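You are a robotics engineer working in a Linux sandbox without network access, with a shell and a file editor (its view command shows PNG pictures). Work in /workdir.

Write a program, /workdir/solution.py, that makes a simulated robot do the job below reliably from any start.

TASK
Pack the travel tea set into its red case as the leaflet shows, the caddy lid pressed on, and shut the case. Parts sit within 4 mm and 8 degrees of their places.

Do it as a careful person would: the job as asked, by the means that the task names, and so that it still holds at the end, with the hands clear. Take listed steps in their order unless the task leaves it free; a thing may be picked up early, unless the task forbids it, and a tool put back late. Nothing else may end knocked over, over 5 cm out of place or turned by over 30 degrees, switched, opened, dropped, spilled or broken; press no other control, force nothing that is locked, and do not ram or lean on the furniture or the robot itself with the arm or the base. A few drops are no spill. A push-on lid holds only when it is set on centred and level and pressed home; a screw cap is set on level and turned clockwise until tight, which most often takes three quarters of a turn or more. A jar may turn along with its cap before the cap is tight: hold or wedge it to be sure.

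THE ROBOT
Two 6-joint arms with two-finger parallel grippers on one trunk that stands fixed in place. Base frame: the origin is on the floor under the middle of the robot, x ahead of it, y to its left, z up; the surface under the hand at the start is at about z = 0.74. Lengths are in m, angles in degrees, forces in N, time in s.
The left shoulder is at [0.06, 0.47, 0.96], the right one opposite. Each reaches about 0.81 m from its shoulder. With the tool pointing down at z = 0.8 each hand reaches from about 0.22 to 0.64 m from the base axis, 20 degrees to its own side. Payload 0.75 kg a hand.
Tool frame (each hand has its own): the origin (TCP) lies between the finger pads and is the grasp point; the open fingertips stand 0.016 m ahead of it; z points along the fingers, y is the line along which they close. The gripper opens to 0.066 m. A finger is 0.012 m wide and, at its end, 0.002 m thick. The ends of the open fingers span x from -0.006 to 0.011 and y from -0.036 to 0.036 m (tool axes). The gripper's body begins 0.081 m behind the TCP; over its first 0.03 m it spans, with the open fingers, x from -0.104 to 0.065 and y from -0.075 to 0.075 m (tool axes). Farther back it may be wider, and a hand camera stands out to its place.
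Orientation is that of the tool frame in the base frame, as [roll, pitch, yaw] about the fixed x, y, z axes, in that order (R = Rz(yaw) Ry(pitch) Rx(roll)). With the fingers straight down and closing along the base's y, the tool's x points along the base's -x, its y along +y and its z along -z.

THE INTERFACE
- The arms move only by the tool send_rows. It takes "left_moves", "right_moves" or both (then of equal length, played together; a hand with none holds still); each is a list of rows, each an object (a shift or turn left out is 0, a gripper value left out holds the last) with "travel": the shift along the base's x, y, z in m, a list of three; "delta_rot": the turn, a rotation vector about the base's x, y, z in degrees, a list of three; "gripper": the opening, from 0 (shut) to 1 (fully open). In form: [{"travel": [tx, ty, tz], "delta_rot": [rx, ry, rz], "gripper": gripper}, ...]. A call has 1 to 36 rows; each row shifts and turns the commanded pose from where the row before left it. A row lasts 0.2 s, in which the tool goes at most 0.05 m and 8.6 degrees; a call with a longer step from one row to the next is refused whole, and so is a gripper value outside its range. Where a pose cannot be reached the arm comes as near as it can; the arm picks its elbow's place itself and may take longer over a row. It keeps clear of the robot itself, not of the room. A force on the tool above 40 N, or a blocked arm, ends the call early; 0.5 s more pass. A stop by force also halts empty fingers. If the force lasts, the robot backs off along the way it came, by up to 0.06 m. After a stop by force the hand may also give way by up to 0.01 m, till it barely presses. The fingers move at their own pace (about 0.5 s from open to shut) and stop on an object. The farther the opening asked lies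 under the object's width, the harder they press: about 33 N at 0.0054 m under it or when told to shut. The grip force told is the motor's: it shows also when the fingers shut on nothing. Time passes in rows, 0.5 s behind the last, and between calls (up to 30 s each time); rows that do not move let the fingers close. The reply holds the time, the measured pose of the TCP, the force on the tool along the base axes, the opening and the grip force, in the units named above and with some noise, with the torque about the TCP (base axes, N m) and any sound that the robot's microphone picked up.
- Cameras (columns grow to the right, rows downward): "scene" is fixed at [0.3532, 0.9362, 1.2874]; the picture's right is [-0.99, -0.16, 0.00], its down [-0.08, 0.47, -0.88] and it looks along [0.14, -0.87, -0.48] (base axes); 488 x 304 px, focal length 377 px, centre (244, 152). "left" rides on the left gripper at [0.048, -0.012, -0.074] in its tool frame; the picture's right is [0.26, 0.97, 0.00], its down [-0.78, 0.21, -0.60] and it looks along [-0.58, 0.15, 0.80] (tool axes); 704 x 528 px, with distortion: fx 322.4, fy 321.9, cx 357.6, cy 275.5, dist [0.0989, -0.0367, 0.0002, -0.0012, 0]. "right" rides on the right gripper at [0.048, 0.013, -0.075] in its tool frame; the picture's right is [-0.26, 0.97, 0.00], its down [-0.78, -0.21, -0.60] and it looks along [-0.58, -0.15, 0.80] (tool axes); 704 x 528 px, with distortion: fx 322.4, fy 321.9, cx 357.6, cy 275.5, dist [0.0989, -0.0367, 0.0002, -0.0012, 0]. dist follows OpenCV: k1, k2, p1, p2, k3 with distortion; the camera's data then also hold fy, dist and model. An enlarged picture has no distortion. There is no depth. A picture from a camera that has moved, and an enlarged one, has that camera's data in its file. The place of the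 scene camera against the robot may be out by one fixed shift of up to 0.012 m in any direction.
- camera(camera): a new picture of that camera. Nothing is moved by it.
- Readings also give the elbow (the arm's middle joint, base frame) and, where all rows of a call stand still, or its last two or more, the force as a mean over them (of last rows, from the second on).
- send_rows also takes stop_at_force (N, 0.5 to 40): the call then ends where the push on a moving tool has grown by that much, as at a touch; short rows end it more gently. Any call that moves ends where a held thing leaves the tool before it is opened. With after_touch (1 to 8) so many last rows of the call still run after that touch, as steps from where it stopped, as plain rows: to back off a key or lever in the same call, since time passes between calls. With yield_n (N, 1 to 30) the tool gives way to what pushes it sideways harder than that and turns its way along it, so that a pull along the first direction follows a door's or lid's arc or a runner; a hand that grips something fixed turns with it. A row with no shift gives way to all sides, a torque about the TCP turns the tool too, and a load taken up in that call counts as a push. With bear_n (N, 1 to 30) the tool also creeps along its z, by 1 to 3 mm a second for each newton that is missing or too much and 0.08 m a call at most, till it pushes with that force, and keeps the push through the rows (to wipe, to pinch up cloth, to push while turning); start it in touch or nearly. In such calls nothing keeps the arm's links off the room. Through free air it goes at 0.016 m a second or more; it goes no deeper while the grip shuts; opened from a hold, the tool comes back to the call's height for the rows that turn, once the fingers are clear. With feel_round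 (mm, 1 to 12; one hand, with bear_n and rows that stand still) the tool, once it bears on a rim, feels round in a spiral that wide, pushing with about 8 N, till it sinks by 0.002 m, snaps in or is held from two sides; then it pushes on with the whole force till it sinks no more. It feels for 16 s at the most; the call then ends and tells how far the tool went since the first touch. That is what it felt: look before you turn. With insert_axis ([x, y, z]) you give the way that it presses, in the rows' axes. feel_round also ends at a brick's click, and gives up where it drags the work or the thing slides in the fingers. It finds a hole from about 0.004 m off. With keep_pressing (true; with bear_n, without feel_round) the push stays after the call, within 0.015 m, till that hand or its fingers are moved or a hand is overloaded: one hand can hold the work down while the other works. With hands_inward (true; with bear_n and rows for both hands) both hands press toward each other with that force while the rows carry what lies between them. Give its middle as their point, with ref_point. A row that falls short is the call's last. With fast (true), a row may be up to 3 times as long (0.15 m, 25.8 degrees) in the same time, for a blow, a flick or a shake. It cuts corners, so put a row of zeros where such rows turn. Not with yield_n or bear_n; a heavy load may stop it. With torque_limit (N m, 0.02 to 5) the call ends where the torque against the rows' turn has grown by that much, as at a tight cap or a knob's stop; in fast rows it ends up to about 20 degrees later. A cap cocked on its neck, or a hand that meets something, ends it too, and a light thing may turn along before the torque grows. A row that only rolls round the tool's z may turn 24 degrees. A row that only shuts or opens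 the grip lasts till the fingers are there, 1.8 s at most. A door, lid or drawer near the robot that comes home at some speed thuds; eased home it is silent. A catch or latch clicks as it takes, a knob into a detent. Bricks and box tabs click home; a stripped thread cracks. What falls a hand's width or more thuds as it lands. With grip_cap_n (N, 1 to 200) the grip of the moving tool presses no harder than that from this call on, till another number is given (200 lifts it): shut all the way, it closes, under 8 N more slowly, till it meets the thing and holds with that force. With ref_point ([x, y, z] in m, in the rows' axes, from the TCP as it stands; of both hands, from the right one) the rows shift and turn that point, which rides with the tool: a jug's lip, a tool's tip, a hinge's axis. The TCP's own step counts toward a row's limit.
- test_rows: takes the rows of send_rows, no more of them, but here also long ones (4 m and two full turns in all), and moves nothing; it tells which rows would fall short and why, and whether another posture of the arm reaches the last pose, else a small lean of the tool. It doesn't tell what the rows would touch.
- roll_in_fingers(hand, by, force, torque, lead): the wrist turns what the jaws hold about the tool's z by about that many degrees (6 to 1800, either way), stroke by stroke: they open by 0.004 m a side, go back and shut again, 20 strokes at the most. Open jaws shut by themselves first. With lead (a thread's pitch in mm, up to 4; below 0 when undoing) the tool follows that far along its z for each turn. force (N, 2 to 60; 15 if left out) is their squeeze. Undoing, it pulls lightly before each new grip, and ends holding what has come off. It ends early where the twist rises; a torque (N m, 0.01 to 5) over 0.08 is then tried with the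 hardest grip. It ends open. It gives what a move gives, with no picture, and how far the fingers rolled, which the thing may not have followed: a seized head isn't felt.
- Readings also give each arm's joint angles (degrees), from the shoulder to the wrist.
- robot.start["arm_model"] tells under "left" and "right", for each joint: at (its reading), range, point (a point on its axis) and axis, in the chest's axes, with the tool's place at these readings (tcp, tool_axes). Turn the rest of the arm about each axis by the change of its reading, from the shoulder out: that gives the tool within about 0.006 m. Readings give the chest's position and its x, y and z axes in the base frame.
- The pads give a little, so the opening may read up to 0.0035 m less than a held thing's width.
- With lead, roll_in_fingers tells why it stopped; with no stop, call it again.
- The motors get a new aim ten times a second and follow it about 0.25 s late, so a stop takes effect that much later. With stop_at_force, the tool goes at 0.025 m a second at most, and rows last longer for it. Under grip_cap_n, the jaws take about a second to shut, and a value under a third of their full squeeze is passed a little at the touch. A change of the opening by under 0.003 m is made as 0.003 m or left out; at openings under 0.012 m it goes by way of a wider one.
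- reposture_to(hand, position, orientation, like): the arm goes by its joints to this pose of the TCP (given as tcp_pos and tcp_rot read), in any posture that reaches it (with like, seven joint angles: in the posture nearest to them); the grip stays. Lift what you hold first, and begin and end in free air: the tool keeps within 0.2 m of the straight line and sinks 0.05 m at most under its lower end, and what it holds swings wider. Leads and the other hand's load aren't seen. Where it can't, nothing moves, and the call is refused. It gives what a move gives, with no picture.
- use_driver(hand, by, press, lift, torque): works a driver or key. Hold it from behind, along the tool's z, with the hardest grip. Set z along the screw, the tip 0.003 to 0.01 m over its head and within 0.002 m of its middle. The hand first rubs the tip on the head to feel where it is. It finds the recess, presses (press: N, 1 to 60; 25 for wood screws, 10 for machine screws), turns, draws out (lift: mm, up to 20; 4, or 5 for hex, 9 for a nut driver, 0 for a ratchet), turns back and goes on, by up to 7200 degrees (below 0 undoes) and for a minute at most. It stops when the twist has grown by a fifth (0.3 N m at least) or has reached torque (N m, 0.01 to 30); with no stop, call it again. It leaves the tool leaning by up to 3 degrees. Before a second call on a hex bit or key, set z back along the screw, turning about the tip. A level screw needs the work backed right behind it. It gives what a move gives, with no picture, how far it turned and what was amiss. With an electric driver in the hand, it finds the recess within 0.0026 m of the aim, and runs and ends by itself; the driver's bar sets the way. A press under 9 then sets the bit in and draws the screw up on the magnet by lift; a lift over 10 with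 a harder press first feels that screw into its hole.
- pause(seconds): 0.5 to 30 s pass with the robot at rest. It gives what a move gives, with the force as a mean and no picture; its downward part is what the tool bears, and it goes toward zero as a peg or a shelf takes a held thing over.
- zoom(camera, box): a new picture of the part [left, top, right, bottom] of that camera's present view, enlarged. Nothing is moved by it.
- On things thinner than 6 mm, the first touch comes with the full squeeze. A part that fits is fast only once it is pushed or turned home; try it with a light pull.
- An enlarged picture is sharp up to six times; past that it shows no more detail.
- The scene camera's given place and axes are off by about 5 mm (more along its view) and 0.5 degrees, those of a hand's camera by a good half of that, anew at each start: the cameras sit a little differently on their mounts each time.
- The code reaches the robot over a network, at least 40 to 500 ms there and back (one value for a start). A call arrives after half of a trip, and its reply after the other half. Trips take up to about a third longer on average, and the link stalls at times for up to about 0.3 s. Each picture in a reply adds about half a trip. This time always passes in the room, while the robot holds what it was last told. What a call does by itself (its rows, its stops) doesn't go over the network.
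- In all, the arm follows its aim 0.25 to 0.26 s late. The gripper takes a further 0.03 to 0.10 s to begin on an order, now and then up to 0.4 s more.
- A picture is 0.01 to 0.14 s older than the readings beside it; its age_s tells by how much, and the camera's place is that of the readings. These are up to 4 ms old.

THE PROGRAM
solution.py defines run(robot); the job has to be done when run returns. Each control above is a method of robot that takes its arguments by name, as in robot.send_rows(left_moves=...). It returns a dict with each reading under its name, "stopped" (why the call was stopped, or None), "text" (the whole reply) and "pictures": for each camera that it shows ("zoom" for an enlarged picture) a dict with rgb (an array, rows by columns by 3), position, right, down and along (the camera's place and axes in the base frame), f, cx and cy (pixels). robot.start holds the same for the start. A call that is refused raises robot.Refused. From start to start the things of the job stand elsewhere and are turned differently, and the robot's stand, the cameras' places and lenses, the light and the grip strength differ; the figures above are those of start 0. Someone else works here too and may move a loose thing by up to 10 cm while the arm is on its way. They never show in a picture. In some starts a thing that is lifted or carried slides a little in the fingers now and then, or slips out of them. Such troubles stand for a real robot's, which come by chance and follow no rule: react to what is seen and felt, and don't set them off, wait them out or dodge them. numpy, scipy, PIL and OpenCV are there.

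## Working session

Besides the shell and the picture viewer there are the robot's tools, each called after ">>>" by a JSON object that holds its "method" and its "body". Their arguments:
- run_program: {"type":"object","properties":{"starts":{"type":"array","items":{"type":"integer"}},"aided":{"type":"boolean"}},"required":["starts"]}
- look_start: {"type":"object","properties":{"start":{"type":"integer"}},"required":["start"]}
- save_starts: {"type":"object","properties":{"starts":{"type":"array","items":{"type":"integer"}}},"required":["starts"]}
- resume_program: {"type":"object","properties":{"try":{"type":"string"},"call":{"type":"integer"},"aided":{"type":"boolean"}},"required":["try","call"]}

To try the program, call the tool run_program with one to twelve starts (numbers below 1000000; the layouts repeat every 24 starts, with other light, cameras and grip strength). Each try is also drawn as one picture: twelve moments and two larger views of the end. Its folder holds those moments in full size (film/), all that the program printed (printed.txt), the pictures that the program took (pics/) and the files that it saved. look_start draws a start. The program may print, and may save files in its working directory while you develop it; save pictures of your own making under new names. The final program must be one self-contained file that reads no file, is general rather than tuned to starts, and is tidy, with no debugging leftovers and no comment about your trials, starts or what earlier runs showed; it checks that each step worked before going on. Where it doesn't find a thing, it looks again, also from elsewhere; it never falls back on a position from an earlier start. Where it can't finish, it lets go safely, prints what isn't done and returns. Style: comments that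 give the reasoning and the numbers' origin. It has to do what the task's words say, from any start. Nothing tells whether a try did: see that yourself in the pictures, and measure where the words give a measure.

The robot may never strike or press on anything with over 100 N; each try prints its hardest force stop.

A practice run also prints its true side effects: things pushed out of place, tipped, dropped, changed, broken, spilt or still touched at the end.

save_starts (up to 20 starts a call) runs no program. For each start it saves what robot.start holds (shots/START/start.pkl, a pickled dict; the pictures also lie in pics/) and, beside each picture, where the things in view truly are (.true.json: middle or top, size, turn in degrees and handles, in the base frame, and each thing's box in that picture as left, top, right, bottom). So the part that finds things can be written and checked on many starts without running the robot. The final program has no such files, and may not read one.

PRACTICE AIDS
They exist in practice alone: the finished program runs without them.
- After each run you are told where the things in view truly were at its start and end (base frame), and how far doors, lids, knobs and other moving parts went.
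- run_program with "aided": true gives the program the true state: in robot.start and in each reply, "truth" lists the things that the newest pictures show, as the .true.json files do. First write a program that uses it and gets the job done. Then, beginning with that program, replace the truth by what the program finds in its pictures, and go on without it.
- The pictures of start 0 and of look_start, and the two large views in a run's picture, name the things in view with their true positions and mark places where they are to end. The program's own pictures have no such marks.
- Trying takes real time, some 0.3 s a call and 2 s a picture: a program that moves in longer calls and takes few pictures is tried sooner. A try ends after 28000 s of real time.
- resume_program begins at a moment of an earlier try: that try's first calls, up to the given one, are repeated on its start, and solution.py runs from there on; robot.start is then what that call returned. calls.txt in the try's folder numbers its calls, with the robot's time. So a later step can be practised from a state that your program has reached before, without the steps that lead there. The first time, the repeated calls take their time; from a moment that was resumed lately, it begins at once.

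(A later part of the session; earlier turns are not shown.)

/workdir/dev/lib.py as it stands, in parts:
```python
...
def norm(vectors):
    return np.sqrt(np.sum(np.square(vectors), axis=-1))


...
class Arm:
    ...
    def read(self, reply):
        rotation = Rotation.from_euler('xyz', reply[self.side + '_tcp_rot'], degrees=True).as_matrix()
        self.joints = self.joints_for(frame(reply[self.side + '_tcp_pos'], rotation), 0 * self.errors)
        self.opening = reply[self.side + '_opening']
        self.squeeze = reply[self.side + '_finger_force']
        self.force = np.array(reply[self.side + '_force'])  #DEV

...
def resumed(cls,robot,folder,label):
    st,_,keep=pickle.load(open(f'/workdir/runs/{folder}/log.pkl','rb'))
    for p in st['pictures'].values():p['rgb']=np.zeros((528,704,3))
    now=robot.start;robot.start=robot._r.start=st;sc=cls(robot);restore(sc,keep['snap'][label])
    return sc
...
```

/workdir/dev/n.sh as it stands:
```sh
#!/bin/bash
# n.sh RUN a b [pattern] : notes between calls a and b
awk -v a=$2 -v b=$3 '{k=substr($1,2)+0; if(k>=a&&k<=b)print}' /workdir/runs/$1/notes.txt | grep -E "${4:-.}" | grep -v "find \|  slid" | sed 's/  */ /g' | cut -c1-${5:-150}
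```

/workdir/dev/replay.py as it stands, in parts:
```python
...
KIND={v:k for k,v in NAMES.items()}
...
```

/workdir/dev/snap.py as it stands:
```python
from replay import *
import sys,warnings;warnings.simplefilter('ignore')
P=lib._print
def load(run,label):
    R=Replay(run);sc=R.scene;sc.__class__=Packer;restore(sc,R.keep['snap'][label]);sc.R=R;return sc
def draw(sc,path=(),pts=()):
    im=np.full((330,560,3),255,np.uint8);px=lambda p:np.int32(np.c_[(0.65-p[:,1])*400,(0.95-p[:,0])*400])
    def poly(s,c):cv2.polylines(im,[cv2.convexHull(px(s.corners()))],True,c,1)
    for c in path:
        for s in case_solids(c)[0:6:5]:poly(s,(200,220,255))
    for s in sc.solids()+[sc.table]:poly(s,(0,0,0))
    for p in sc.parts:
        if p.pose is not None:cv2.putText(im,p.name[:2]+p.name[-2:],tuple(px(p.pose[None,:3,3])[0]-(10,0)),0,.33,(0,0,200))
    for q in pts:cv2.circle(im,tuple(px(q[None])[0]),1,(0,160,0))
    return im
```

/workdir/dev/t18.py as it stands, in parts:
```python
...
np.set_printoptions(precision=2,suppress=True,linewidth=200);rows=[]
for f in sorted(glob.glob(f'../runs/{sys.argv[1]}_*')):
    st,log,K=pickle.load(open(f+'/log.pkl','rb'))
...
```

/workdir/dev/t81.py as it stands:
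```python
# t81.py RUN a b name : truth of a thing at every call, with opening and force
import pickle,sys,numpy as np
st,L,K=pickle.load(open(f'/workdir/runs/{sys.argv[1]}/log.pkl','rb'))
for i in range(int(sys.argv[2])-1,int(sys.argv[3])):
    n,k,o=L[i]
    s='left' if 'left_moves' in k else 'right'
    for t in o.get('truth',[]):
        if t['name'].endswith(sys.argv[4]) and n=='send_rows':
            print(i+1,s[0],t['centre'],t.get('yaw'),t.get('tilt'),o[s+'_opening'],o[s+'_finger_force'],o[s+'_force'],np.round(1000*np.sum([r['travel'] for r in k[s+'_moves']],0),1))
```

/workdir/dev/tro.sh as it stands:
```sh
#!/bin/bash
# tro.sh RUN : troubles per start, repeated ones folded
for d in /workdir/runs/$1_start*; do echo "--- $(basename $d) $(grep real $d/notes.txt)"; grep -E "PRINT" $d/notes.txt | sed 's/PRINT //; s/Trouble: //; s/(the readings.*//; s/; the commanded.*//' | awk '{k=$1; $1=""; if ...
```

>>> {"method": "run_program", "body": {"starts": [32,34,36,26,35,41,42,43,44,46,47,40], "aided": true}}

```text
start 32: the program ran to its end; ended at 1197 s after 860 calls; force stops 0; side effects: none; picture: runs/030_start32/film.png
truly, at the start (base frame, m): tea case middle [0.448, -0.129, 0.756], turned -74.0 degrees; clay teapot middle [0.372, -0.426, 0.769], turned 101.0 degrees; infuser basket middle [0.583, 0.288, 0.762], turned -93.0 degrees; teapot lid middle [0.526, -0.374, 0.752], turned 102.0 degrees; porcelain jug middle [0.4, 0.344, 0.774], turned -114.0 degrees; small tea caddy middle [0.352, 0.136, 0.77], turned 108.0 degrees; caddy stopper middle [0.369, 0.247, 0.75], turned 78.0 degrees; small tea cup middle [0.446, 0.147, 0.758], turned 155.0 degrees; small tea cup middle [0.607, 0.385, 0.758], turned 22.0 degrees; small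 tea cup middle [0.529, -0.51, 0.758], turned 19.0 degrees; small tea cup middle [0.526, -0.592, 0.758], turned -4.0 degrees; bamboo tongs middle [0.595, 0.151, 0.748], turned 72.0 degrees; bamboo scoop middle [0.752, -0.302, 0.748], turned 80.0 degrees; caddy lid middle [0.345, -0.519, 0.756], turned -165.0 degrees; tea case lid middle [0.634, -0.076, 0.874], turned to 102.0 degrees (shut 0.0, open 102.0)
truly, at the end (base frame, m): tea case middle [0.448, -0.129, 0.756], turned -75.0 degrees; clay teapot middle [0.472, -0.021, 0.783], turned -76.0 degrees; infuser basket middle [0.478, -0.02, 0.798], turned -132.0 degrees; teapot lid middle [0.477, -0.02, 0.826], turned 131.0 degrees; porcelain jug middle [0.498, -0.109, 0.787], turned -74.0 degrees; brass strainer middle [0.504, -0.107, 0.818], turned 102.0 degrees; small tea caddy middle [0.525, -0.196, 0.784], turned 99.0 degrees; small tea cup middle [0.377, -0.111, 0.772], turned 172.0 degrees; small tea cup middle [0.359, -0.041, 0.772], turned -31.0 degrees; small tea cup middle [0.395, -0.182, 0.772], turned 64.0 degrees; small tea cup middle [0.414, -0.25, 0.772], turned 51.0 degrees; bamboo tongs middle [0.431, -0.075, 0.771], turned -75.0 degrees; bamboo scoop middle [0.47, -0.217, 0.771], turned 105.0 degrees; caddy lid middle [0.525, -0.196, 0.818], turned 160.0 degrees; tea case lid middle [0.446, -0.13, 0.829], turned to -0.0 degrees (shut 0.0, open 102.0)
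truly, parts that move: tea case lid turns from 0 (shut) to 102 (open) degrees: 102 at the start, -0 to 102 on the way, -0 at the end
The tea set is packed and the case is shut.

start 34: the program ran to its end; ended at 1284 s after 868 calls; force stops 0; side effects: none; picture: runs/030_start34/film.png
truly, at the start (base frame, m): tea case middle [0.46, -0.11, 0.756], turned -90.0 degrees; clay teapot middle [0.334, -0.614, 0.769], turned 100.0 degrees; infuser basket middle [0.476, 0.128, 0.762], turned -157.0 degrees; teapot lid middle [0.342, -0.36, 0.752], turned 107.0 degrees; porcelain jug middle [0.359, 0.3, 0.774], turned 6.0 degrees; brass strainer middle [0.674, -0.421, 0.752], turned -5.0 degrees; small tea caddy middle [0.383, 0.114, 0.77], turned -179.0 degrees; caddy stopper middle [0.42, 0.21, 0.75], turned 178.0 degrees; small tea cup middle [0.62, 0.103, 0.758], turned -116.0 degrees; small tea cup middle [0.492, 0.304, 0.758], turned -101.0 degrees; small tea cup middle [0.471, -0.346, 0.758], turned -72.0 degrees; small tea cup middle [0.361, -0.497, 0.758], turned -67.0 degrees; bamboo tongs middle [0.635, 0.297, 0.748], turned 117.0 degrees; bamboo scoop middle [0.449, -0.522, 0.748], turned -50.0 degrees; caddy lid middle [0.562, -0.463, 0.756], turned 53.0 degrees; tea case lid middle [0.653, -0.11, 0.874], turned to 102.0 degrees (shut 0.0, open 102.0)
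truly, at the end (base frame, m): tea case middle [0.46, -0.108, 0.756], turned -90.0 degrees; clay teapot middle [0.512, -0.01, 0.783], turned -90.0 degrees; infuser basket middle [0.519, -0.01, 0.798], turned -134.0 degrees; teapot lid middle [0.52, -0.01, 0.826], turned 57.0 degrees; porcelain jug middle [0.513, -0.102, 0.787], turned -90.0 degrees; brass strainer middle [0.519, -0.102, 0.818], turned 31.0 degrees; small tea caddy middle [0.517, -0.192, 0.784], turned -165.0 degrees; small tea cup middle [0.396, -0.073, 0.772], turned -145.0 degrees; small tea cup middle [0.397, 0.0, 0.772], turned -142.0 degrees; small tea cup middle [0.396, -0.144, 0.772], turned -47.0 degrees; bamboo tongs middle [0.456, -0.051, 0.771], turned -91.0 degrees; bamboo scoop middle [0.458, -0.198, 0.771], turned 90.0 degrees; caddy lid middle [0.517, -0.192, 0.818], turned 82.0 degrees; tea case lid middle [0.457, -0.108, 0.829], turned to -0.0 degrees (shut 0.0, open 102.0)
truly, parts that move: tea case lid turns from 0 (shut) to 102 (open) degrees: 102 at the start, -0 to 102 on the way, -0 at the end
The tea set is packed and the case is shut.

start 36: the program ran to its end; ended at 1197 s after 574 calls; force stops 0; side effects: none; picture: runs/030_start36/film.png
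truly, at the start (base frame, m): tea case middle [0.383, -0.067, 0.756], turned -90.0 degrees; clay teapot middle [0.318, -0.365, 0.769], turned 175.0 degrees; infuser basket middle [0.522, 0.446, 0.762], turned 148.0 degrees; teapot lid middle [0.305, -0.275, 0.752], turned -19.0 degrees; porcelain jug middle [0.298, 0.368, 0.774], turned 131.0 degrees; brass strainer middle [0.534, -0.373, 0.752], turned 35.0 degrees; small tea caddy middle [0.479, 0.173, 0.77], turned 114.0 degrees; caddy stopper middle [0.443, 0.327, 0.75], turned -149.0 degrees; small tea cup middle [0.296, 0.161, 0.758], turned 17.0 degrees; small tea cup middle [0.334, 0.241, 0.758], turned -112.0 degrees; small tea cup middle [0.646, -0.239, 0.758], turned -39.0 degrees; small tea cup middle [0.5, -0.505, 0.758], turned -28.0 degrees; bamboo tongs middle [0.6, 0.211, 0.748], turned 93.0 degrees; bamboo scoop middle [0.362, -0.48, 0.748], turned 54.0 degrees; caddy lid middle [0.326, -0.575, 0.756], turned 35.0 degrees; tea case lid middle [0.576, -0.068, 0.874], turned to 102.0 degrees (shut 0.0, open 102.0)
truly, at the end (base frame, m): tea case middle [0.382, -0.066, 0.756], turned -90.0 degrees; clay teapot middle [0.386, -0.358, 0.765], turned 73.0 degrees; infuser basket middle [0.522, 0.446, 0.762], turned 148.0 degrees; teapot lid middle [0.305, -0.275, 0.752], turned -19.0 degrees; porcelain jug middle [0.298, 0.368, 0.774], turned 131.0 degrees; brass strainer middle [0.534, -0.373, 0.752], turned 35.0 degrees; small tea caddy middle [0.479, 0.173, 0.77], turned 114.0 degrees; caddy stopper middle [0.443, 0.327, 0.75], turned -149.0 degrees; small tea cup middle [0.296, 0.161, 0.758], turned 17.0 degrees; small tea cup middle [0.334, 0.241, 0.758], turned -112.0 degrees; small tea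 cup middle [0.646, -0.239, 0.758], turned -39.0 degrees; small tea cup middle [0.5, -0.505, 0.758], turned -28.0 degrees; bamboo tongs middle [0.379, -0.007, 0.771], turned -91.0 degrees; bamboo scoop middle [0.379, -0.157, 0.771], turned 89.0 degrees; caddy lid middle [0.326, -0.575, 0.756], turned 35.0 degrees
truly, parts that move: tea case lid turns from 0 (shut) to 102 (open) degrees: 102 at the start, 102 to 102 on the way, 102 at the end
Not done, as no way on was found. The case is not shut. Not

start 26: the program ran to its end; ended at 1376 s after 790 calls; force stops 0; side effects: none; picture: runs/030_start26/film.png
truly, at the start (base frame, m): tea case middle [0.499, 0.003, 0.756], turned -86.0 degrees; clay teapot middle [0.389, -0.323, 0.769], turned 177.0 degrees; infuser basket middle [0.61, 0.214, 0.762], turned -5.0 degrees; teapot lid middle [0.377, -0.505, 0.752], turned -14.0 degrees; porcelain jug middle [0.334, 0.23, 0.774], turned -93.0 degrees; brass strainer middle [0.535, -0.277, 0.752], turned -8.0 degrees; small tea caddy middle [0.421, 0.275, 0.77], turned -134.0 degrees; caddy stopper middle [0.595, 0.461, 0.75], turned 58.0 degrees; small tea cup middle [0.611, 0.308, 0.758], turned 39.0 degrees; small tea cup middle [0.529, 0.306, 0.758], turned 7.0 degrees; small tea cup middle [0.645, -0.236, 0.758], turned -156.0 degrees; small tea cup middle [0.476, -0.372, 0.758], turned 43.0 degrees; bamboo tongs middle [0.42, 0.399, 0.748], turned 14.0 degrees; bamboo scoop middle [0.623, -0.378, 0.748], turned -74.0 degrees; caddy lid middle [0.421, -0.234, 0.756], turned 149.0 degrees; tea case lid middle [0.692, 0.015, 0.874], turned to 102.0 degrees (shut 0.0, open 102.0)
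truly, at the end (base frame, m): tea case middle [0.402, -0.016, 0.756], turned -89.0 degrees; clay teapot middle [0.451, 0.084, 0.783], turned -89.0 degrees; infuser basket middle [0.458, 0.085, 0.798], turned -16.0 degrees; teapot lid middle [0.459, 0.086, 0.826], turned 103.0 degrees; porcelain jug middle [0.454, -0.008, 0.787], turned -89.0 degrees; brass strainer middle [0.459, -0.008, 0.818], turned 18.0 degrees; small tea caddy middle [0.462, -0.098, 0.784], turned 10.0 degrees; small tea cup middle [0.335, 0.092, 0.772], turned -1.0 degrees; small tea cup middle [0.337, 0.02, 0.772], turned -30.0 degrees; small tea cup middle [0.339, -0.125, 0.772], turned 75.0 degrees; bamboo tongs middle [0.398, 0.043, 0.771], turned -89.0 degrees; bamboo scoop middle [0.397, -0.105, 0.771], turned 91.0 degrees; caddy lid middle [0.462, -0.098, 0.818], turned 160.0 degrees
truly, parts that move: tea case lid turns from 0 (shut) to 102 (open) degrees: 102 at the start, -0 to 102 on the way, -0 at the end
The tea set is packed and the case is shut.

start 35: the program ran to its end; ended at 1325 s after 588 calls; force stops 0; side effects: none; picture: runs/030_start35/film.png
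truly, at the start (base frame, m): tea case middle [0.388, -0.052, 0.756], turned -89.0 degrees; clay teapot middle [0.376, -0.281, 0.769], turned -57.0 degrees; infuser basket middle [0.435, 0.394, 0.762], turned -95.0 degrees; teapot lid middle [0.673, -0.367, 0.752], turned -179.0 degrees; porcelain jug middle [0.32, 0.269, 0.774], turned -89.0 degrees; brass strainer middle [0.391, -0.445, 0.752], turned 7.0 degrees; small tea caddy middle [0.543, 0.313, 0.77], turned -87.0 degrees; caddy stopper middle [0.425, 0.269, 0.75], turned -141.0 degrees; small tea cup middle [0.469, 0.169, 0.758], turned 78.0 degrees; small tea cup middle [0.336, 0.166, 0.758], turned -37.0 degrees; small tea cup middle [0.281, -0.413, 0.758], turned 62.0 degrees; small tea cup middle [0.469, -0.259, 0.758], turned 4.0 degrees; bamboo tongs middle [0.587, 0.14, 0.748], turned 153.0 degrees; bamboo scoop middle [0.546, -0.35, 0.748], turned 34.0 degrees; caddy lid middle [0.337, -0.53, 0.756], turned 90.0 degrees; tea case lid middle [0.581, -0.049, 0.874], turned to 102.0 degrees (shut 0.0, open 102.0)
truly, at the end (base frame, m): tea case middle [0.387, -0.05, 0.756], turned -89.0 degrees; clay teapot middle [0.436, 0.048, 0.783], turned -88.0 degrees; porcelain jug middle [0.382, 0.191, 0.765], turned 55.0 degrees; brass strainer middle [0.391, -0.445, 0.752], turned 7.0 degrees; small tea caddy middle [0.543, 0.313, 0.77], turned -87.0 degrees; caddy stopper middle [0.47, 0.245, 0.752], turned 103.0 degrees; small tea cup middle [0.469, 0.169, 0.758], turned 78.0 degrees; small tea cup middle [0.334, 0.162, 0.758], turned -41.0 degrees; small tea cup middle [0.281, -0.413, 0.758], turned 62.0 degrees; caddy lid middle [0.337, -0.53, 0.756], turned 90.0 degrees
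truly, parts that move: tea case lid turns from 0 (shut) to 102 (open) degrees: 102 at the start, 102 to 102 on the way, 102 at the end
Not done, as no way on was found. The case is not shut. Not

start 41: the program ran to its end; ended at 1714 s after 1250 calls; force stops 0; side effects: none; picture: runs/030_start41/film.png
truly, at the start (base frame, m): tea case middle [0.631, -0.121, 0.756], turned 100.0 degrees; clay teapot middle [0.412, -0.276, 0.769], turned 70.0 degrees; infuser basket middle [0.642, 0.107, 0.762], turned -109.0 degrees; porcelain jug middle [0.403, 0.226, 0.774], turned 44.0 degrees; brass strainer middle [0.765, -0.362, 0.752], turned 41.0 degrees; small tea caddy middle [0.418, 0.046, 0.77], turned 90.0 degrees; caddy stopper middle [0.728, 0.224, 0.75], turned -65.0 degrees; small tea cup middle [0.492, 0.25, 0.758], turned 76.0 degrees; small tea cup middle [0.501, 0.101, 0.758], turned -73.0 degrees; small tea cup middle [0.496, -0.619, 0.758], turned -72.0 degrees; small tea cup middle [0.431, -0.424, 0.758], turned 111.0 degrees; bamboo tongs middle [0.643, 0.287, 0.748], turned -92.0 degrees; caddy lid middle [0.578, -0.518, 0.756], turned -103.0 degrees; tea case lid middle [0.441, -0.153, 0.874], turned to 102.0 degrees (shut 0.0, open 102.0); yellow t-shirt middle [0.617, 0.804, 0.766], its own corners (two of the hem, then the upper outer ends) [[0.635, 0.796, 0.741], [0.601, 0.855, 0.741], [0.579, 0.891, 0.745], [0.683, 0.731, 0.741]], the middle of its top edge [0.617, 0.919, 0.741], 24% lying open
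truly, at the end (base frame, m): tea case middle [0.472, -0.137, 0.756], turned -98.0 degrees; clay teapot middle [0.536, -0.047, 0.783], turned -95.0 degrees; infuser basket middle [0.543, -0.049, 0.798], turned -138.0 degrees; teapot lid middle [0.543, -0.05, 0.826], turned 67.0 degrees; porcelain jug middle [0.525, -0.138, 0.787], turned -98.0 degrees; brass strainer middle [0.531, -0.139, 0.818], turned 101.0 degrees; small tea caddy middle [0.519, -0.227, 0.784], turned 143.0 degrees; small tea cup middle [0.413, -0.092, 0.772], turned -5.0 degrees; small tea cup middle [0.424, -0.022, 0.772], turned -95.0 degrees; small tea cup middle [0.393, -0.235, 0.772], turned -19.0 degrees; small tea cup middle [0.404, -0.164, 0.772], turned 143.0 degrees; bamboo tongs middle [0.477, -0.079, 0.771], turned -98.0 degrees; bamboo scoop middle [0.457, -0.225, 0.771], turned 82.0 degrees; caddy lid middle [0.519, -0.227, 0.818], turned -61.0 degrees; tea case lid middle [0.47, -0.136, 0.829], turned to -0.0 degrees (shut 0.0, open 102.0)
truly, parts that move: tea case lid turns from 0 (shut) to 102 (open) degrees: 102 at the start, -0 to 102 on the way, -0 at the end
The tea set is packed and the case is shut.

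start 42: the program ran to its end; ended at 1216 s after 886 calls; force stops 0; side effects: none; picture: runs/030_start42/film.png
truly, at the start (base frame, m): tea case middle [0.478, 0.0, 0.756], turned -97.0 degrees; clay teapot middle [0.32, -0.269, 0.769], turned 27.0 degrees; infuser basket middle [0.632, 0.248, 0.762], turned -21.0 degrees; teapot lid middle [0.4, -0.499, 0.752], turned -39.0 degrees; porcelain jug middle [0.37, 0.253, 0.774], turned -127.0 degrees; brass strainer middle [0.726, -0.321, 0.752], turned 128.0 degrees; small tea caddy middle [0.35, 0.361, 0.77], turned -102.0 degrees; caddy stopper middle [0.386, 0.493, 0.75], turned -123.0 degrees; small tea cup middle [0.465, 0.271, 0.758], turned -79.0 degrees; small tea cup middle [0.551, 0.26, 0.758], turned -178.0 degrees; small tea cup middle [0.485, -0.255, 0.758], turned -109.0 degrees; small tea cup middle [0.678, -0.228, 0.758], turned 142.0 degrees; bamboo tongs middle [0.607, 0.384, 0.748], turned 131.0 degrees; bamboo scoop middle [0.488, -0.365, 0.748], turned -22.0 degrees; caddy lid middle [0.395, -0.367, 0.756], turned -72.0 degrees; tea case lid middle [0.67, -0.022, 0.874], turned to 102.0 degrees (shut 0.0, open 102.0)
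truly, at the end (base frame, m): tea case middle [0.478, 0.006, 0.756], turned -97.0 degrees; clay teapot middle [0.541, 0.096, 0.783], turned -96.0 degrees; infuser basket middle [0.548, 0.096, 0.798], turned -35.0 degrees; teapot lid middle [0.548, 0.097, 0.826], turned 131.0 degrees; porcelain jug middle [0.53, 0.005, 0.787], turned -98.0 degrees; brass strainer middle [0.535, 0.004, 0.818], turned 165.0 degrees; small tea caddy middle [0.524, -0.085, 0.784], turned -152.0 degrees; small tea cup middle [0.428, 0.121, 0.772], turned -102.0 degrees; small tea cup middle [0.418, 0.049, 0.772], turned 150.0 degrees; small tea cup middle [0.4, -0.094, 0.772], turned -81.0 degrees; bamboo tongs middle [0.482, 0.064, 0.771], turned -98.0 degrees; bamboo scoop middle [0.462, -0.084, 0.771], turned 83.0 degrees; caddy lid middle [0.524, -0.085, 0.818], turned -90.0 degrees
truly, parts that move: tea case lid turns from 0 (shut) to 102 (open) degrees: 102 at the start, -0 to 102 on the way, -0 at the end
The tea set is packed and the case is shut.

start 43: the program ran to its end; ended at 1211 s after 828 calls; force stops 0; side effects: none; picture: runs/030_start43/film.png
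truly, at the start (base frame, m): tea case middle [0.46, -0.11, 0.756], turned -90.0 degrees; clay teapot middle [0.541, -0.466, 0.769], turned -40.0 degrees; infuser basket middle [0.557, 0.33, 0.762], turned -136.0 degrees; teapot lid middle [0.745, -0.326, 0.752], turned 65.0 degrees; porcelain jug middle [0.392, 0.206, 0.774], turned 117.0 degrees; brass strainer middle [0.621, -0.574, 0.752], turned -24.0 degrees; small tea caddy middle [0.426, 0.119, 0.77], turned -168.0 degrees; caddy stopper middle [0.375, 0.349, 0.75], turned -157.0 degrees; small tea cup middle [0.506, 0.112, 0.758], turned 46.0 degrees; small tea cup middle [0.494, 0.205, 0.758], turned -69.0 degrees; small tea cup middle [0.491, -0.366, 0.758], turned -97.0 degrees; small tea cup middle [0.32, -0.337, 0.758], turned 35.0 degrees; bamboo tongs middle [0.608, 0.17, 0.748], turned -86.0 degrees; bamboo scoop middle [0.327, -0.507, 0.748], turned -139.0 degrees; caddy lid middle [0.441, -0.474, 0.756], turned -94.0 degrees; tea case lid middle [0.653, -0.11, 0.874], turned to 102.0 degrees (shut 0.0, open 102.0)
truly, at the end (base frame, m): tea case middle [0.455, -0.113, 0.756], turned -90.0 degrees; clay teapot middle [0.506, -0.016, 0.783], turned -89.0 degrees; infuser basket middle [0.513, -0.015, 0.798], turned 147.0 degrees; teapot lid middle [0.513, -0.016, 0.826], turned 126.0 degrees; porcelain jug middle [0.509, -0.108, 0.787], turned -87.0 degrees; brass strainer middle [0.514, -0.109, 0.818], turned 32.0 degrees; small tea caddy middle [0.513, -0.198, 0.784], turned -150.0 degrees; small tea cup middle [0.39, -0.077, 0.772], turned 9.0 degrees; small tea cup middle [0.391, -0.005, 0.772], turned -86.0 degrees; small tea cup middle [0.39, -0.222, 0.772], turned -74.0 degrees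; bamboo tongs middle [0.45, -0.054, 0.771], turned -90.0 degrees; bamboo scoop middle [0.451, -0.204, 0.771], turned -91.0 degrees; caddy lid middle [0.513, -0.198, 0.818], turned -53.0 degrees; tea case lid middle [0.452, -0.113, 0.829], turned to -0.0 degrees (shut 0.0, open 102.0)
truly, parts that move: tea case lid turns from 0 (shut) to 102 (open) degrees: 102 at the start, -0 to 102 on the way, -0 at the end
The tea set is packed and the case is shut.

start 44: the program ran to its end; ended at 1305 s after 914 calls; force stops 1, the hardest at 40 N; side effects: none; picture: runs/030_start44/film.png
truly, at the start (base frame, m): tea case middle [0.426, -0.065, 0.756], turned -89.0 degrees; clay teapot middle [0.389, -0.315, 0.769], turned -111.0 degrees; infuser basket middle [0.597, 0.18, 0.762], turned -161.0 degrees; teapot lid middle [0.722, -0.365, 0.752], turned 122.0 degrees; porcelain jug middle [0.29, 0.31, 0.774], turned -8.0 degrees; brass strainer middle [0.331, -0.59, 0.752], turned 13.0 degrees; small tea caddy middle [0.318, 0.186, 0.77], turned 86.0 degrees; caddy stopper middle [0.259, -0.036, 0.75], turned -38.0 degrees; small tea cup middle [0.429, 0.146, 0.758], turned 69.0 degrees; small tea cup middle [0.414, 0.409, 0.758], turned 19.0 degrees; small tea cup middle [0.569, -0.495, 0.758], turned -7.0 degrees; small tea cup middle [0.284, -0.283, 0.758], turned 82.0 degrees; bamboo tongs middle [0.497, 0.246, 0.748], turned 82.0 degrees; bamboo scoop middle [0.553, -0.391, 0.748], turned 100.0 degrees; caddy lid middle [0.405, -0.437, 0.756], turned -176.0 degrees; tea case lid middle [0.619, -0.062, 0.874], turned to 102.0 degrees (shut 0.0, open 102.0)
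truly, at the end (base frame, m): tea case middle [0.424, -0.063, 0.756], turned -89.0 degrees; clay teapot middle [0.474, 0.036, 0.783], turned -91.0 degrees; infuser basket middle [0.482, 0.037, 0.798], turned -170.0 degrees; teapot lid middle [0.482, 0.037, 0.826], turned 164.0 degrees; porcelain jug middle [0.476, -0.056, 0.787], turned -90.0 degrees; brass strainer middle [0.481, -0.057, 0.818], turned 170.0 degrees; small tea caddy middle [0.482, -0.147, 0.784], turned 21.0 degrees; small tea cup middle [0.36, -0.029, 0.772], turned 50.0 degrees; small tea cup middle [0.358, 0.046, 0.772], turned -22.0 degrees; small tea cup middle [0.361, -0.171, 0.772], turned 37.0 degrees; small tea cup middle [0.36, -0.099, 0.772], turned 92.0 degrees; bamboo tongs middle [0.418, -0.004, 0.771], turned -89.0 degrees; bamboo scoop middle [0.423, -0.153, 0.771], turned -89.0 degrees; caddy lid middle [0.482, -0.147, 0.818], turned -141.0 degrees; tea case lid middle [0.422, -0.063, 0.829], turned to -0.0 degrees (shut 0.0, open 102.0)
truly, parts that move: tea case lid turns from 0 (shut) to 102 (open) degrees: 102 at the start, -0 to 102 on the way, -0 at the end
The tea set is packed and the case is shut.

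start 46: the program ran to its end; ended at 1314 s after 852 calls; force stops 0; side effects: none; picture: runs/030_start46/film.png
truly, at the start (base frame, m): tea case middle [0.419, -0.021, 0.756], turned -81.0 degrees; clay teapot middle [0.443, -0.365, 0.769], turned -28.0 degrees; infuser basket middle [0.566, 0.221, 0.762], turned -60.0 degrees; teapot lid middle [0.68, -0.235, 0.752], turned -131.0 degrees; porcelain jug middle [0.459, 0.281, 0.774], turned 54.0 degrees; brass strainer middle [0.546, -0.336, 0.752], turned 95.0 degrees; small tea caddy middle [0.335, 0.28, 0.77], turned 159.0 degrees; caddy stopper middle [0.57, 0.462, 0.75], turned -88.0 degrees; small tea cup middle [0.473, 0.508, 0.758], turned 41.0 degrees; small tea cup middle [0.36, 0.397, 0.758], turned 1.0 degrees; small tea cup middle [0.324, -0.254, 0.758], turned -98.0 degrees; small tea cup middle [0.333, -0.331, 0.758], turned -108.0 degrees; bamboo tongs middle [0.494, 0.353, 0.748], turned 178.0 degrees; caddy lid middle [0.336, -0.466, 0.756], turned -71.0 degrees; tea case lid middle [0.61, 0.009, 0.874], turned to 102.0 degrees (shut 0.0, open 102.0); leaflet middle [0.777, 0.325, 0.873], turned -97.0 degrees
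truly, at the end (base frame, m): tea case middle [0.421, -0.023, 0.756], turned -81.0 degrees; clay teapot middle [0.455, 0.082, 0.783], turned -81.0 degrees; infuser basket middle [0.463, 0.084, 0.798], turned -68.0 degrees; teapot lid middle [0.464, 0.084, 0.826], turned -113.0 degrees; porcelain jug middle [0.472, -0.008, 0.787], turned -80.0 degrees; brass strainer middle [0.477, -0.007, 0.818], turned 129.0 degrees; small tea caddy middle [0.492, -0.096, 0.784], turned 147.0 degrees; small tea cup middle [0.341, 0.073, 0.772], turned -21.0 degrees; small tea cup middle [0.352, 0.002, 0.772], turned -41.0 degrees; bamboo tongs middle [0.408, 0.032, 0.771], turned -81.0 degrees; bamboo scoop middle [0.43, -0.114, 0.771], turned 99.0 degrees; caddy lid middle [0.492, -0.096, 0.818], turned 47.0 degrees
truly, parts that move: tea case lid turns from 0 (shut) to 102 (open) degrees: 102 at the start, -0 to 102 on the way, -0 at the end
The tea set is packed and the case is shut.

start 47: the program ran to its end; ended at 1395 s after 794 calls; force stops 0; side effects: none; picture: runs/030_start47/film.png
truly, at the start (base frame, m): tea case middle [0.431, 0.003, 0.756], turned -97.0 degrees; clay teapot middle [0.369, -0.255, 0.769], turned -85.0 degrees; infuser basket middle [0.36, 0.258, 0.762], turned -93.0 degrees; teapot lid middle [0.518, -0.483, 0.752], turned -49.0 degrees; porcelain jug middle [0.457, 0.495, 0.774], turned 3.0 degrees; brass strainer middle [0.647, -0.206, 0.752], turned -3.0 degrees; small tea caddy middle [0.3, 0.372, 0.77], turned 168.0 degrees; caddy stopper middle [0.41, 0.38, 0.75], turned 127.0 degrees; small tea cup middle [0.451, 0.253, 0.758], turned -145.0 degrees; small tea cup middle [0.621, 0.434, 0.758],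 turned 14.0 degrees; small tea cup middle [0.521, -0.274, 0.758], turned -64.0 degrees; small tea cup middle [0.423, -0.364, 0.758], turned -63.0 degrees; bamboo tongs middle [0.596, 0.227, 0.748], turned -23.0 degrees; bamboo scoop middle [0.599, -0.37, 0.748], turned -90.0 degrees; caddy lid middle [0.41, -0.461, 0.756], turned -21.0 degrees; tea case lid middle [0.623, -0.022, 0.874], turned to 102.0 degrees (shut 0.0, open 102.0)
truly, at the end (base frame, m): tea case middle [0.432, 0.007, 0.756], turned -98.0 degrees; clay teapot middle [0.496, 0.097, 0.783], turned -98.0 degrees; infuser basket middle [0.505, 0.096, 0.798], turned -97.0 degrees; teapot lid middle [0.506, 0.096, 0.826], turned 53.0 degrees; porcelain jug middle [0.485, 0.006, 0.787], turned -99.0 degrees; brass strainer middle [0.49, 0.005, 0.818], turned -46.0 degrees; small tea caddy middle [0.479, -0.084, 0.784], turned -108.0 degrees; small tea cup middle [0.374, 0.051, 0.772], turned -172.0 degrees; small tea cup middle [0.384, 0.122, 0.772], turned -35.0 degrees; small tea cup middle [0.364, -0.02, 0.772], turned -36.0 degrees; bamboo tongs middle [0.437, 0.065, 0.771], turned -98.0 degrees; bamboo scoop middle [0.418, -0.083, 0.771], turned -98.0 degrees; caddy lid middle [0.479, -0.084, 0.818], turned 21.0 degrees
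truly, parts that move: tea case lid turns from 0 (shut) to 102 (open) degrees: 102 at the start, -0 to 102 on the way, -0 at the end
The tea set is packed and the case is shut.

start 40: the program ran to its end; ended at 1137 s after 861 calls; force stops 0; side effects: none; picture: runs/030_start40/film.png
truly, at the start (base frame, m): tea case middle [0.382, -0.072, 0.756], turned -92.0 degrees; clay teapot middle [0.418, -0.316, 0.769], turned -92.0 degrees; infuser basket middle [0.627, 0.266, 0.762], turned 90.0 degrees; teapot lid middle [0.435, -0.598, 0.752], turned 71.0 degrees; porcelain jug middle [0.316, 0.304, 0.774], turned 7.0 degrees; brass strainer middle [0.37, -0.438, 0.752], turned -7.0 degrees; small tea caddy middle [0.631, 0.172, 0.77], turned 147.0 degrees; caddy stopper middle [0.373, 0.448, 0.75], turned -102.0 degrees; small tea cup middle [0.475, 0.157, 0.758], turned -112.0 degrees; small tea cup middle [0.632, 0.377, 0.758], turned 168.0 degrees; small tea cup middle [0.654, -0.427, 0.758], turned -12.0 degrees; small tea cup middle [0.305, -0.328, 0.758], turned 63.0 degrees; bamboo tongs middle [0.449, 0.414, 0.748], turned -77.0 degrees; bamboo scoop middle [0.288, -0.514, 0.748], turned 65.0 degrees; caddy lid middle [0.738, -0.194, 0.756], turned -3.0 degrees; tea case lid middle [0.575, -0.08, 0.874], turned to 102.0 degrees (shut 0.0, open 102.0)
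truly, at the end (base frame, m): tea case middle [0.369, -0.077, 0.756], turned -91.0 degrees; clay teapot middle [0.421, 0.021, 0.783], turned -90.0 degrees; infuser basket middle [0.428, 0.022, 0.798], turned 71.0 degrees; teapot lid middle [0.428, 0.022, 0.826], turned -163.0 degrees; porcelain jug middle [0.421, -0.072, 0.787], turned -91.0 degrees; brass strainer middle [0.427, -0.072, 0.818], turned 35.0 degrees; small tea caddy middle [0.427, -0.161, 0.784], turned 90.0 degrees; small tea cup middle [0.306, -0.041, 0.772], turned -147.0 degrees; small tea cup middle [0.306, 0.033, 0.772], turned 118.0 degrees; small tea cup middle [0.305, -0.186, 0.772], turned 0.0 degrees; bamboo tongs middle [0.367, -0.02, 0.771], turned -91.0 degrees; bamboo scoop middle [0.363, -0.167, 0.771], turned -90.0 degrees; caddy lid middle [0.427, -0.161, 0.818], turned 51.0 degrees; tea case lid middle [0.367, -0.077, 0.829], turned to -0.0 degrees (shut 0.0, open 102.0)
truly, parts that move: tea case lid turns from 0 (shut) to 102 (open) degrees: 102 at the start, -0 to 102 on the way, -0 at the end
The tea set is packed and the case is shut.
```

```bash
cd /workdir/dev; python3 fin.py 030; ./tro.sh 030 100 | grep -v "packed and the case"
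```

```text
030_26 14 parts; worst teapot lid 3.2 mm, teapot 0 deg calls 790 snap click takes 15 troubles 1
030_32 14 parts; worst scoop 3.0 mm, teapot 1 deg calls 860 snap click takes 18 troubles 0
030_34 14 parts; worst scoop 2.4 mm, tongs 1 deg calls 868 snap click takes 17 troubles 0
030_35 10 parts; worst caddy 456.6 mm, jug 167 deg calls 588 takes 10 troubles 11
030_36 10 parts; worst stopper 481.8 mm, teapot 182 deg calls 574 takes 6 troubles 7
030_40 14 parts; worst cup 4 3.2 mm, teapot 1 deg calls 861 snap click takes 17 troubles 0
030_41 14 parts; worst stopper 2.9 mm, teapot 3 deg calls 1250 snap click takes 22 troubles 2
030_42 14 parts; worst scoop 1.4 mm, teapot 1 deg calls 886 snap click takes 16 troubles 0
030_43 14 parts; worst strainer 2.4 mm, jug 3 deg calls 828 snap click takes 17 troubles 1
030_44 14 parts; worst basket 2.3 mm, teapot 2 deg calls 914 snap click takes 19 troubles 1
030_46 14 parts; worst teapot lid 1.8 mm, jug 1 deg calls 852 snap click takes 15 troubles 0
030_47 14 parts; worst scoop 3.2 mm, jug 1 deg calls 794 snap click takes 16 troubles 1
--- 030_start26 [790] real 2385.39 cpu 136.63 
[106]  the tongs is not where it was x1
--- 030_start32 [860] real 2161.59 cpu 120.04 
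--- 030_start34 [868] real 2270.58 cpu 103.09 
--- 030_start35 [588] real 2447.58 cpu 785.02 
[119]  the left arm: stopped in row 6 (left hand): the held thing left the tool x1
[180]  the tongs is not where it was x1
[192]  the scoop is not where it was x1
[354]  the case is not where it was x1
[414]  the left arm: stopped in row 6 (left hand): the held thing left the tool x1
[426]  the jug is not where it was x1
[499]  the jug is nowhere to be seen x1
[572]  there is no place for the case at which all can be reached x4
[584]  Not done, as no way on was found. The case is not shut. Not packed: jug, strainer, caddy, sto
--- 030_start36 [574] real 1704.31 cpu 203.58 
[222]  the right arm: stopped in row 5 (right hand): the held thing left the tool x1
[293]  the teapot is nowhere to be seen x1
[339]  the teapot is not where it was x1
[410]  the teapot is nowhere to be seen x2
[497]  the teapot is not where it was x1
[570]  the teapot is nowhere to be seen x1
[570]  Not done, as no way on was found. The case is not shut. Not packed: teapot, basket, teapot li
--- 030_start40 [861] real 2094.27 cpu 132.84 
--- 030_start41 [1250] real 2827.01 cpu 231.13 
[214]  the left arm: stopped in row 3 (left hand): the held thing left the tool x1
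[441]  the tongs does not go into its seat x1
--- 030_start42 [886] real 2180.24 cpu 111.24 
--- 030_start43 [828] real 2123.66 cpu 108.15 
[622]  the cup 1 is not where it was x1
--- 030_start44 [914] real 2262.32 cpu 118.66 
[173]  the teapot is not where it was x1
--- 030_start46 [852] real 2288.64 cpu 94.33 
--- 030_start47 [794] real 2384.52 cpu 131.04 
[127]  the scoop is not where it was x1
```

```bash
cd /workdir/dev && ./n.sh 030_start36 200 226 . 170 | tail -14; python3 t81.py 030_start36 217 226 teapot | cut -c1-130; echo; ./n.sh 030_start35 392 416 . 170 | tail -12; python3 t81.py 030_start35 409 418 jug | cut -c1-130; echo; grep -h -B3 "held thing left" ../runs/0[23]*/notes.txt | grep -c STOPPED; grep -l "held thing left" ../runs/0*/notes.txt | tr '\n' ' ' | sed 's#../runs/##g; s#/notes.txt##g'
```

```text
[203] see case 160/164 [0.9,0.1,-0.1,0.,0.,0.1] 
[207] see scoop 263/306 [1.3,2.2,0.,0.,-0.,-0.] 
[207] above scoop 0.64 -0.01 -90.54 [89.] 
[207] ===== pack teapot t 356.60 
[207] plan teapot right cost=0.53 direct=0.53 grip=[127.5,20.,0.] via=None
[209] see teapot 124/131 [-0.5,0.6,-0.5,0.,0.,0.3] 
[216] low 7 -1.4,-0.5,31.3 -0.4,-1.1,25.7 1.2,-0.2,19.4 2.2,0.0,13.3 2.9,0.7,7.9 1.0,0.5,2.0 0.3,0.4,-0.4 
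[218] see teapot 117/125 [0.3,-0.2,0.4,-0.,-0.,0.1] 
[219] opening 58.30 width 60.00 
[221] see held 114/118 [-0.6,0.2,-0.3,0.2,0.,-0.1] 
[222] STOPPED stopped in row 5 (right hand): the held thing left the tool; the commanded pose is now the measured one 
[222] PRINT Trouble: the right arm: stopped in row 5 (right hand): the held thing left the tool; the commanded pose is now the measured one 
[226] see case 284/284 [-0.3,0.,0.1,-0.,0.,0.] 
217 r [0.318, -0.365, 0.769] 175.0 0 0.0655 0.2 [-3.5, -3.1, -0.6] [4.5 1.8 3.7]
219 r [0.319, -0.365, 0.77] 175.0 0 0.0583 29.0 [-1.0, -1.9, -0.5] [0. 0. 0.]
220 r [0.318, -0.366, 0.791] 175.0 0 0.0583 29.1 [-1.1, 0.0, -2.4] [-0.6 -1.3 22.9]
222 r [0.385, -0.361, 0.765] 74.0 80 0.0496 0.1 [2.7, 3.5, -0.1] [113.3 403.5  41.5]
223 r [0.386, -0.358, 0.765] 73.0 80 0.0496 0.0 [0.1, 2.2, -3.7] [2.1 1.4 3.3]
224 r [0.386, -0.358, 0.765] 73.0 80 0.0496 0.1 [-2.0, -1.8, -2.8] [-1.3 -2.3 50.8]
225 r [0.386, -0.358, 0.765] 73.0 80 0.0655 0.1 [-12.7, -14.6, -10.8] [  8.7 299.2 170.3]

[397] see case 13/13 [0.3,-0.2,-0.,0.,-0.,-0.] 
[397] see teapot lid 84/113 [-0.3,0.7,-0.,0.,-0.,80.] 
[397] ===== pack jug t 716.70 
[397] plan jug left cost=1.74 direct=1.74 grip=[82.5,40.,0.] via=None
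[400] see jug 143/164 [-0.2,-0.4,-0.,-0.1,0.,-0.] 
[400] see cup 2 94/96 [-0.5,0.2,1.,-0.,-0.,0.] 
[408] low 7 -1.2,2.2,23.6 -0.5,0.3,19.3 -0.9,-0.5,12.0 -0.6,-0.6,4.1 0.3,0.0,1.1 0.4,0.5,0.6 0.3,0.8,-1.1 
[410] see jug 137/169 [-0.1,-0.3,0.3,-0.1,0.,-0.1] 
[411] opening 54.80 width 56.00 
[413] see held 129/158 [-0.5,-0.6,0.3,-0.3,0.1,-0.] 
[414] STOPPED stopped in row 6 (left hand): the held thing left the tool; the commanded pose is now the measured one 
[414] PRINT Trouble: the left arm: stopped in row 6 (left hand): the held thing left the tool; the commanded pose is now the measured one 
409 l [0.32, 0.269, 0.774] -89.0 0 0.0657 0.0 [-1.2, 1.6, -0.5] [ 0.4 -2.4  2.1]
411 l [0.32, 0.268, 0.774] -89.0 0 0.0548 30.3 [-1.8, -0.7, -0.5] [0. 0. 0.]
412 l [0.321, 0.266, 0.796] -89.0 0 0.0548 30.5 [0.6, -1.4, -1.6] [ 0.6  0.4 22.4]
414 l [0.382, 0.191, 0.765] 56.0 85 0.0456 0.0 [-1.2, 4.0, 1.8] [ 113.8 -306.1   40.1]
415 l [0.382, 0.191, 0.765] 55.0 85 0.0456 0.1 [-0.4, 1.3, -3.2] [ 1.4 -1.4  3.5]
416 l [0.382, 0.191, 0.765] 55.0 85 0.0456 0.0 [2.2, -2.5, -2.4] [-1.5  1.6 49.3]
417 l [0.382, 0.191, 0.765] 55.0 85 0.0657 0.0 [3.7, -5.9, 2.9] [  13.3 -280.8   85.7]

8
022_start3 025_start16 025_start17 026_start37 030_start35 030_start36 030_start41 
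```

```bash
cd /workdir/dev && cat > t86.py <<'E'
# slips: part, height, outcome
from snap import *
for f in sorted(glob.glob('/workdir/runs/0[2-9]*_start*')):
    try:N=open(f+'/notes.txt').read()
    except OSError:continue
    if 'held thing left' not in N:continue
    st,L,K=pickle.load(open(f+'/log.pkl','rb'))
    for c,(n,k,o) in enumerate(L):
        if o.get('stopped') and 'held thing left' in o['stopped']:
            name=[m for m in re.finditer(r'\[(\d+)\] plan (.*?) (left|right)',N) if int(m[1])<=c][-1];side=name[3];kind=name[2].rstrip(' 1234')
            T=[(j,t) for j in range(c,min(c+40,len(L))) for t in L[j][2].get('truth',[]) if KIND.get(t['name'])==kind]
            p0=next(L[j][2][side+'_tcp_pos'] for j in range(c-1,0,-1) if side+'_tcp_pos' in L[j][2])
            T=[x for x in T if norm(np.subtract(x[1]['centre'],o[side+'_tcp_pos'])[:2])<.15]
            P(f[14:],c,kind,o['stopped'][11:17],len(k[side+'_moves']),np.round(p0,3),np.round(o[side+'_tcp_pos'],3),*[(j,t['centre'],t.get('tilt',0)) for j,t in T[1:2]])
E
python3 t86.py
```

```text
022_start3 204 scoop row 1  1 [ 0.635 -0.359  0.764] [ 0.636 -0.36   0.763] (205, [0.637, -0.343, 0.751], 57)
025_start16 310 strainer row 24 33 [ 0.374 -0.439  0.793] [ 0.372 -0.14   0.874] (311, [0.35, -0.164, 0.782], 0)
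025_start17 218 cup row 4  5 [0.527 0.05  0.779] [0.521 0.05  0.783]
026_start37 507 strainer row 6  6 [ 0.604 -0.213  0.769] [ 0.603 -0.213  0.79 ] (508, [0.605, -0.211, 0.752], 0)
030_start35 118 tongs row 6  36 [0.596 0.404 0.786] [0.568 0.408 0.859] (119, [0.598, 0.451, 0.748], 180)
030_start35 413 jug row 6  32 [0.33  0.267 0.83 ] [0.326 0.268 0.916] (414, [0.382, 0.191, 0.765], 85)
030_start36 221 teapot row 5  34 [ 0.324 -0.37   0.816] [ 0.341 -0.35   0.866] (222, [0.386, -0.358, 0.765], 80)
030_start41 213 cup row 3  7 [ 0.461 -0.007  0.776] [ 0.449 -0.01   0.778]
```

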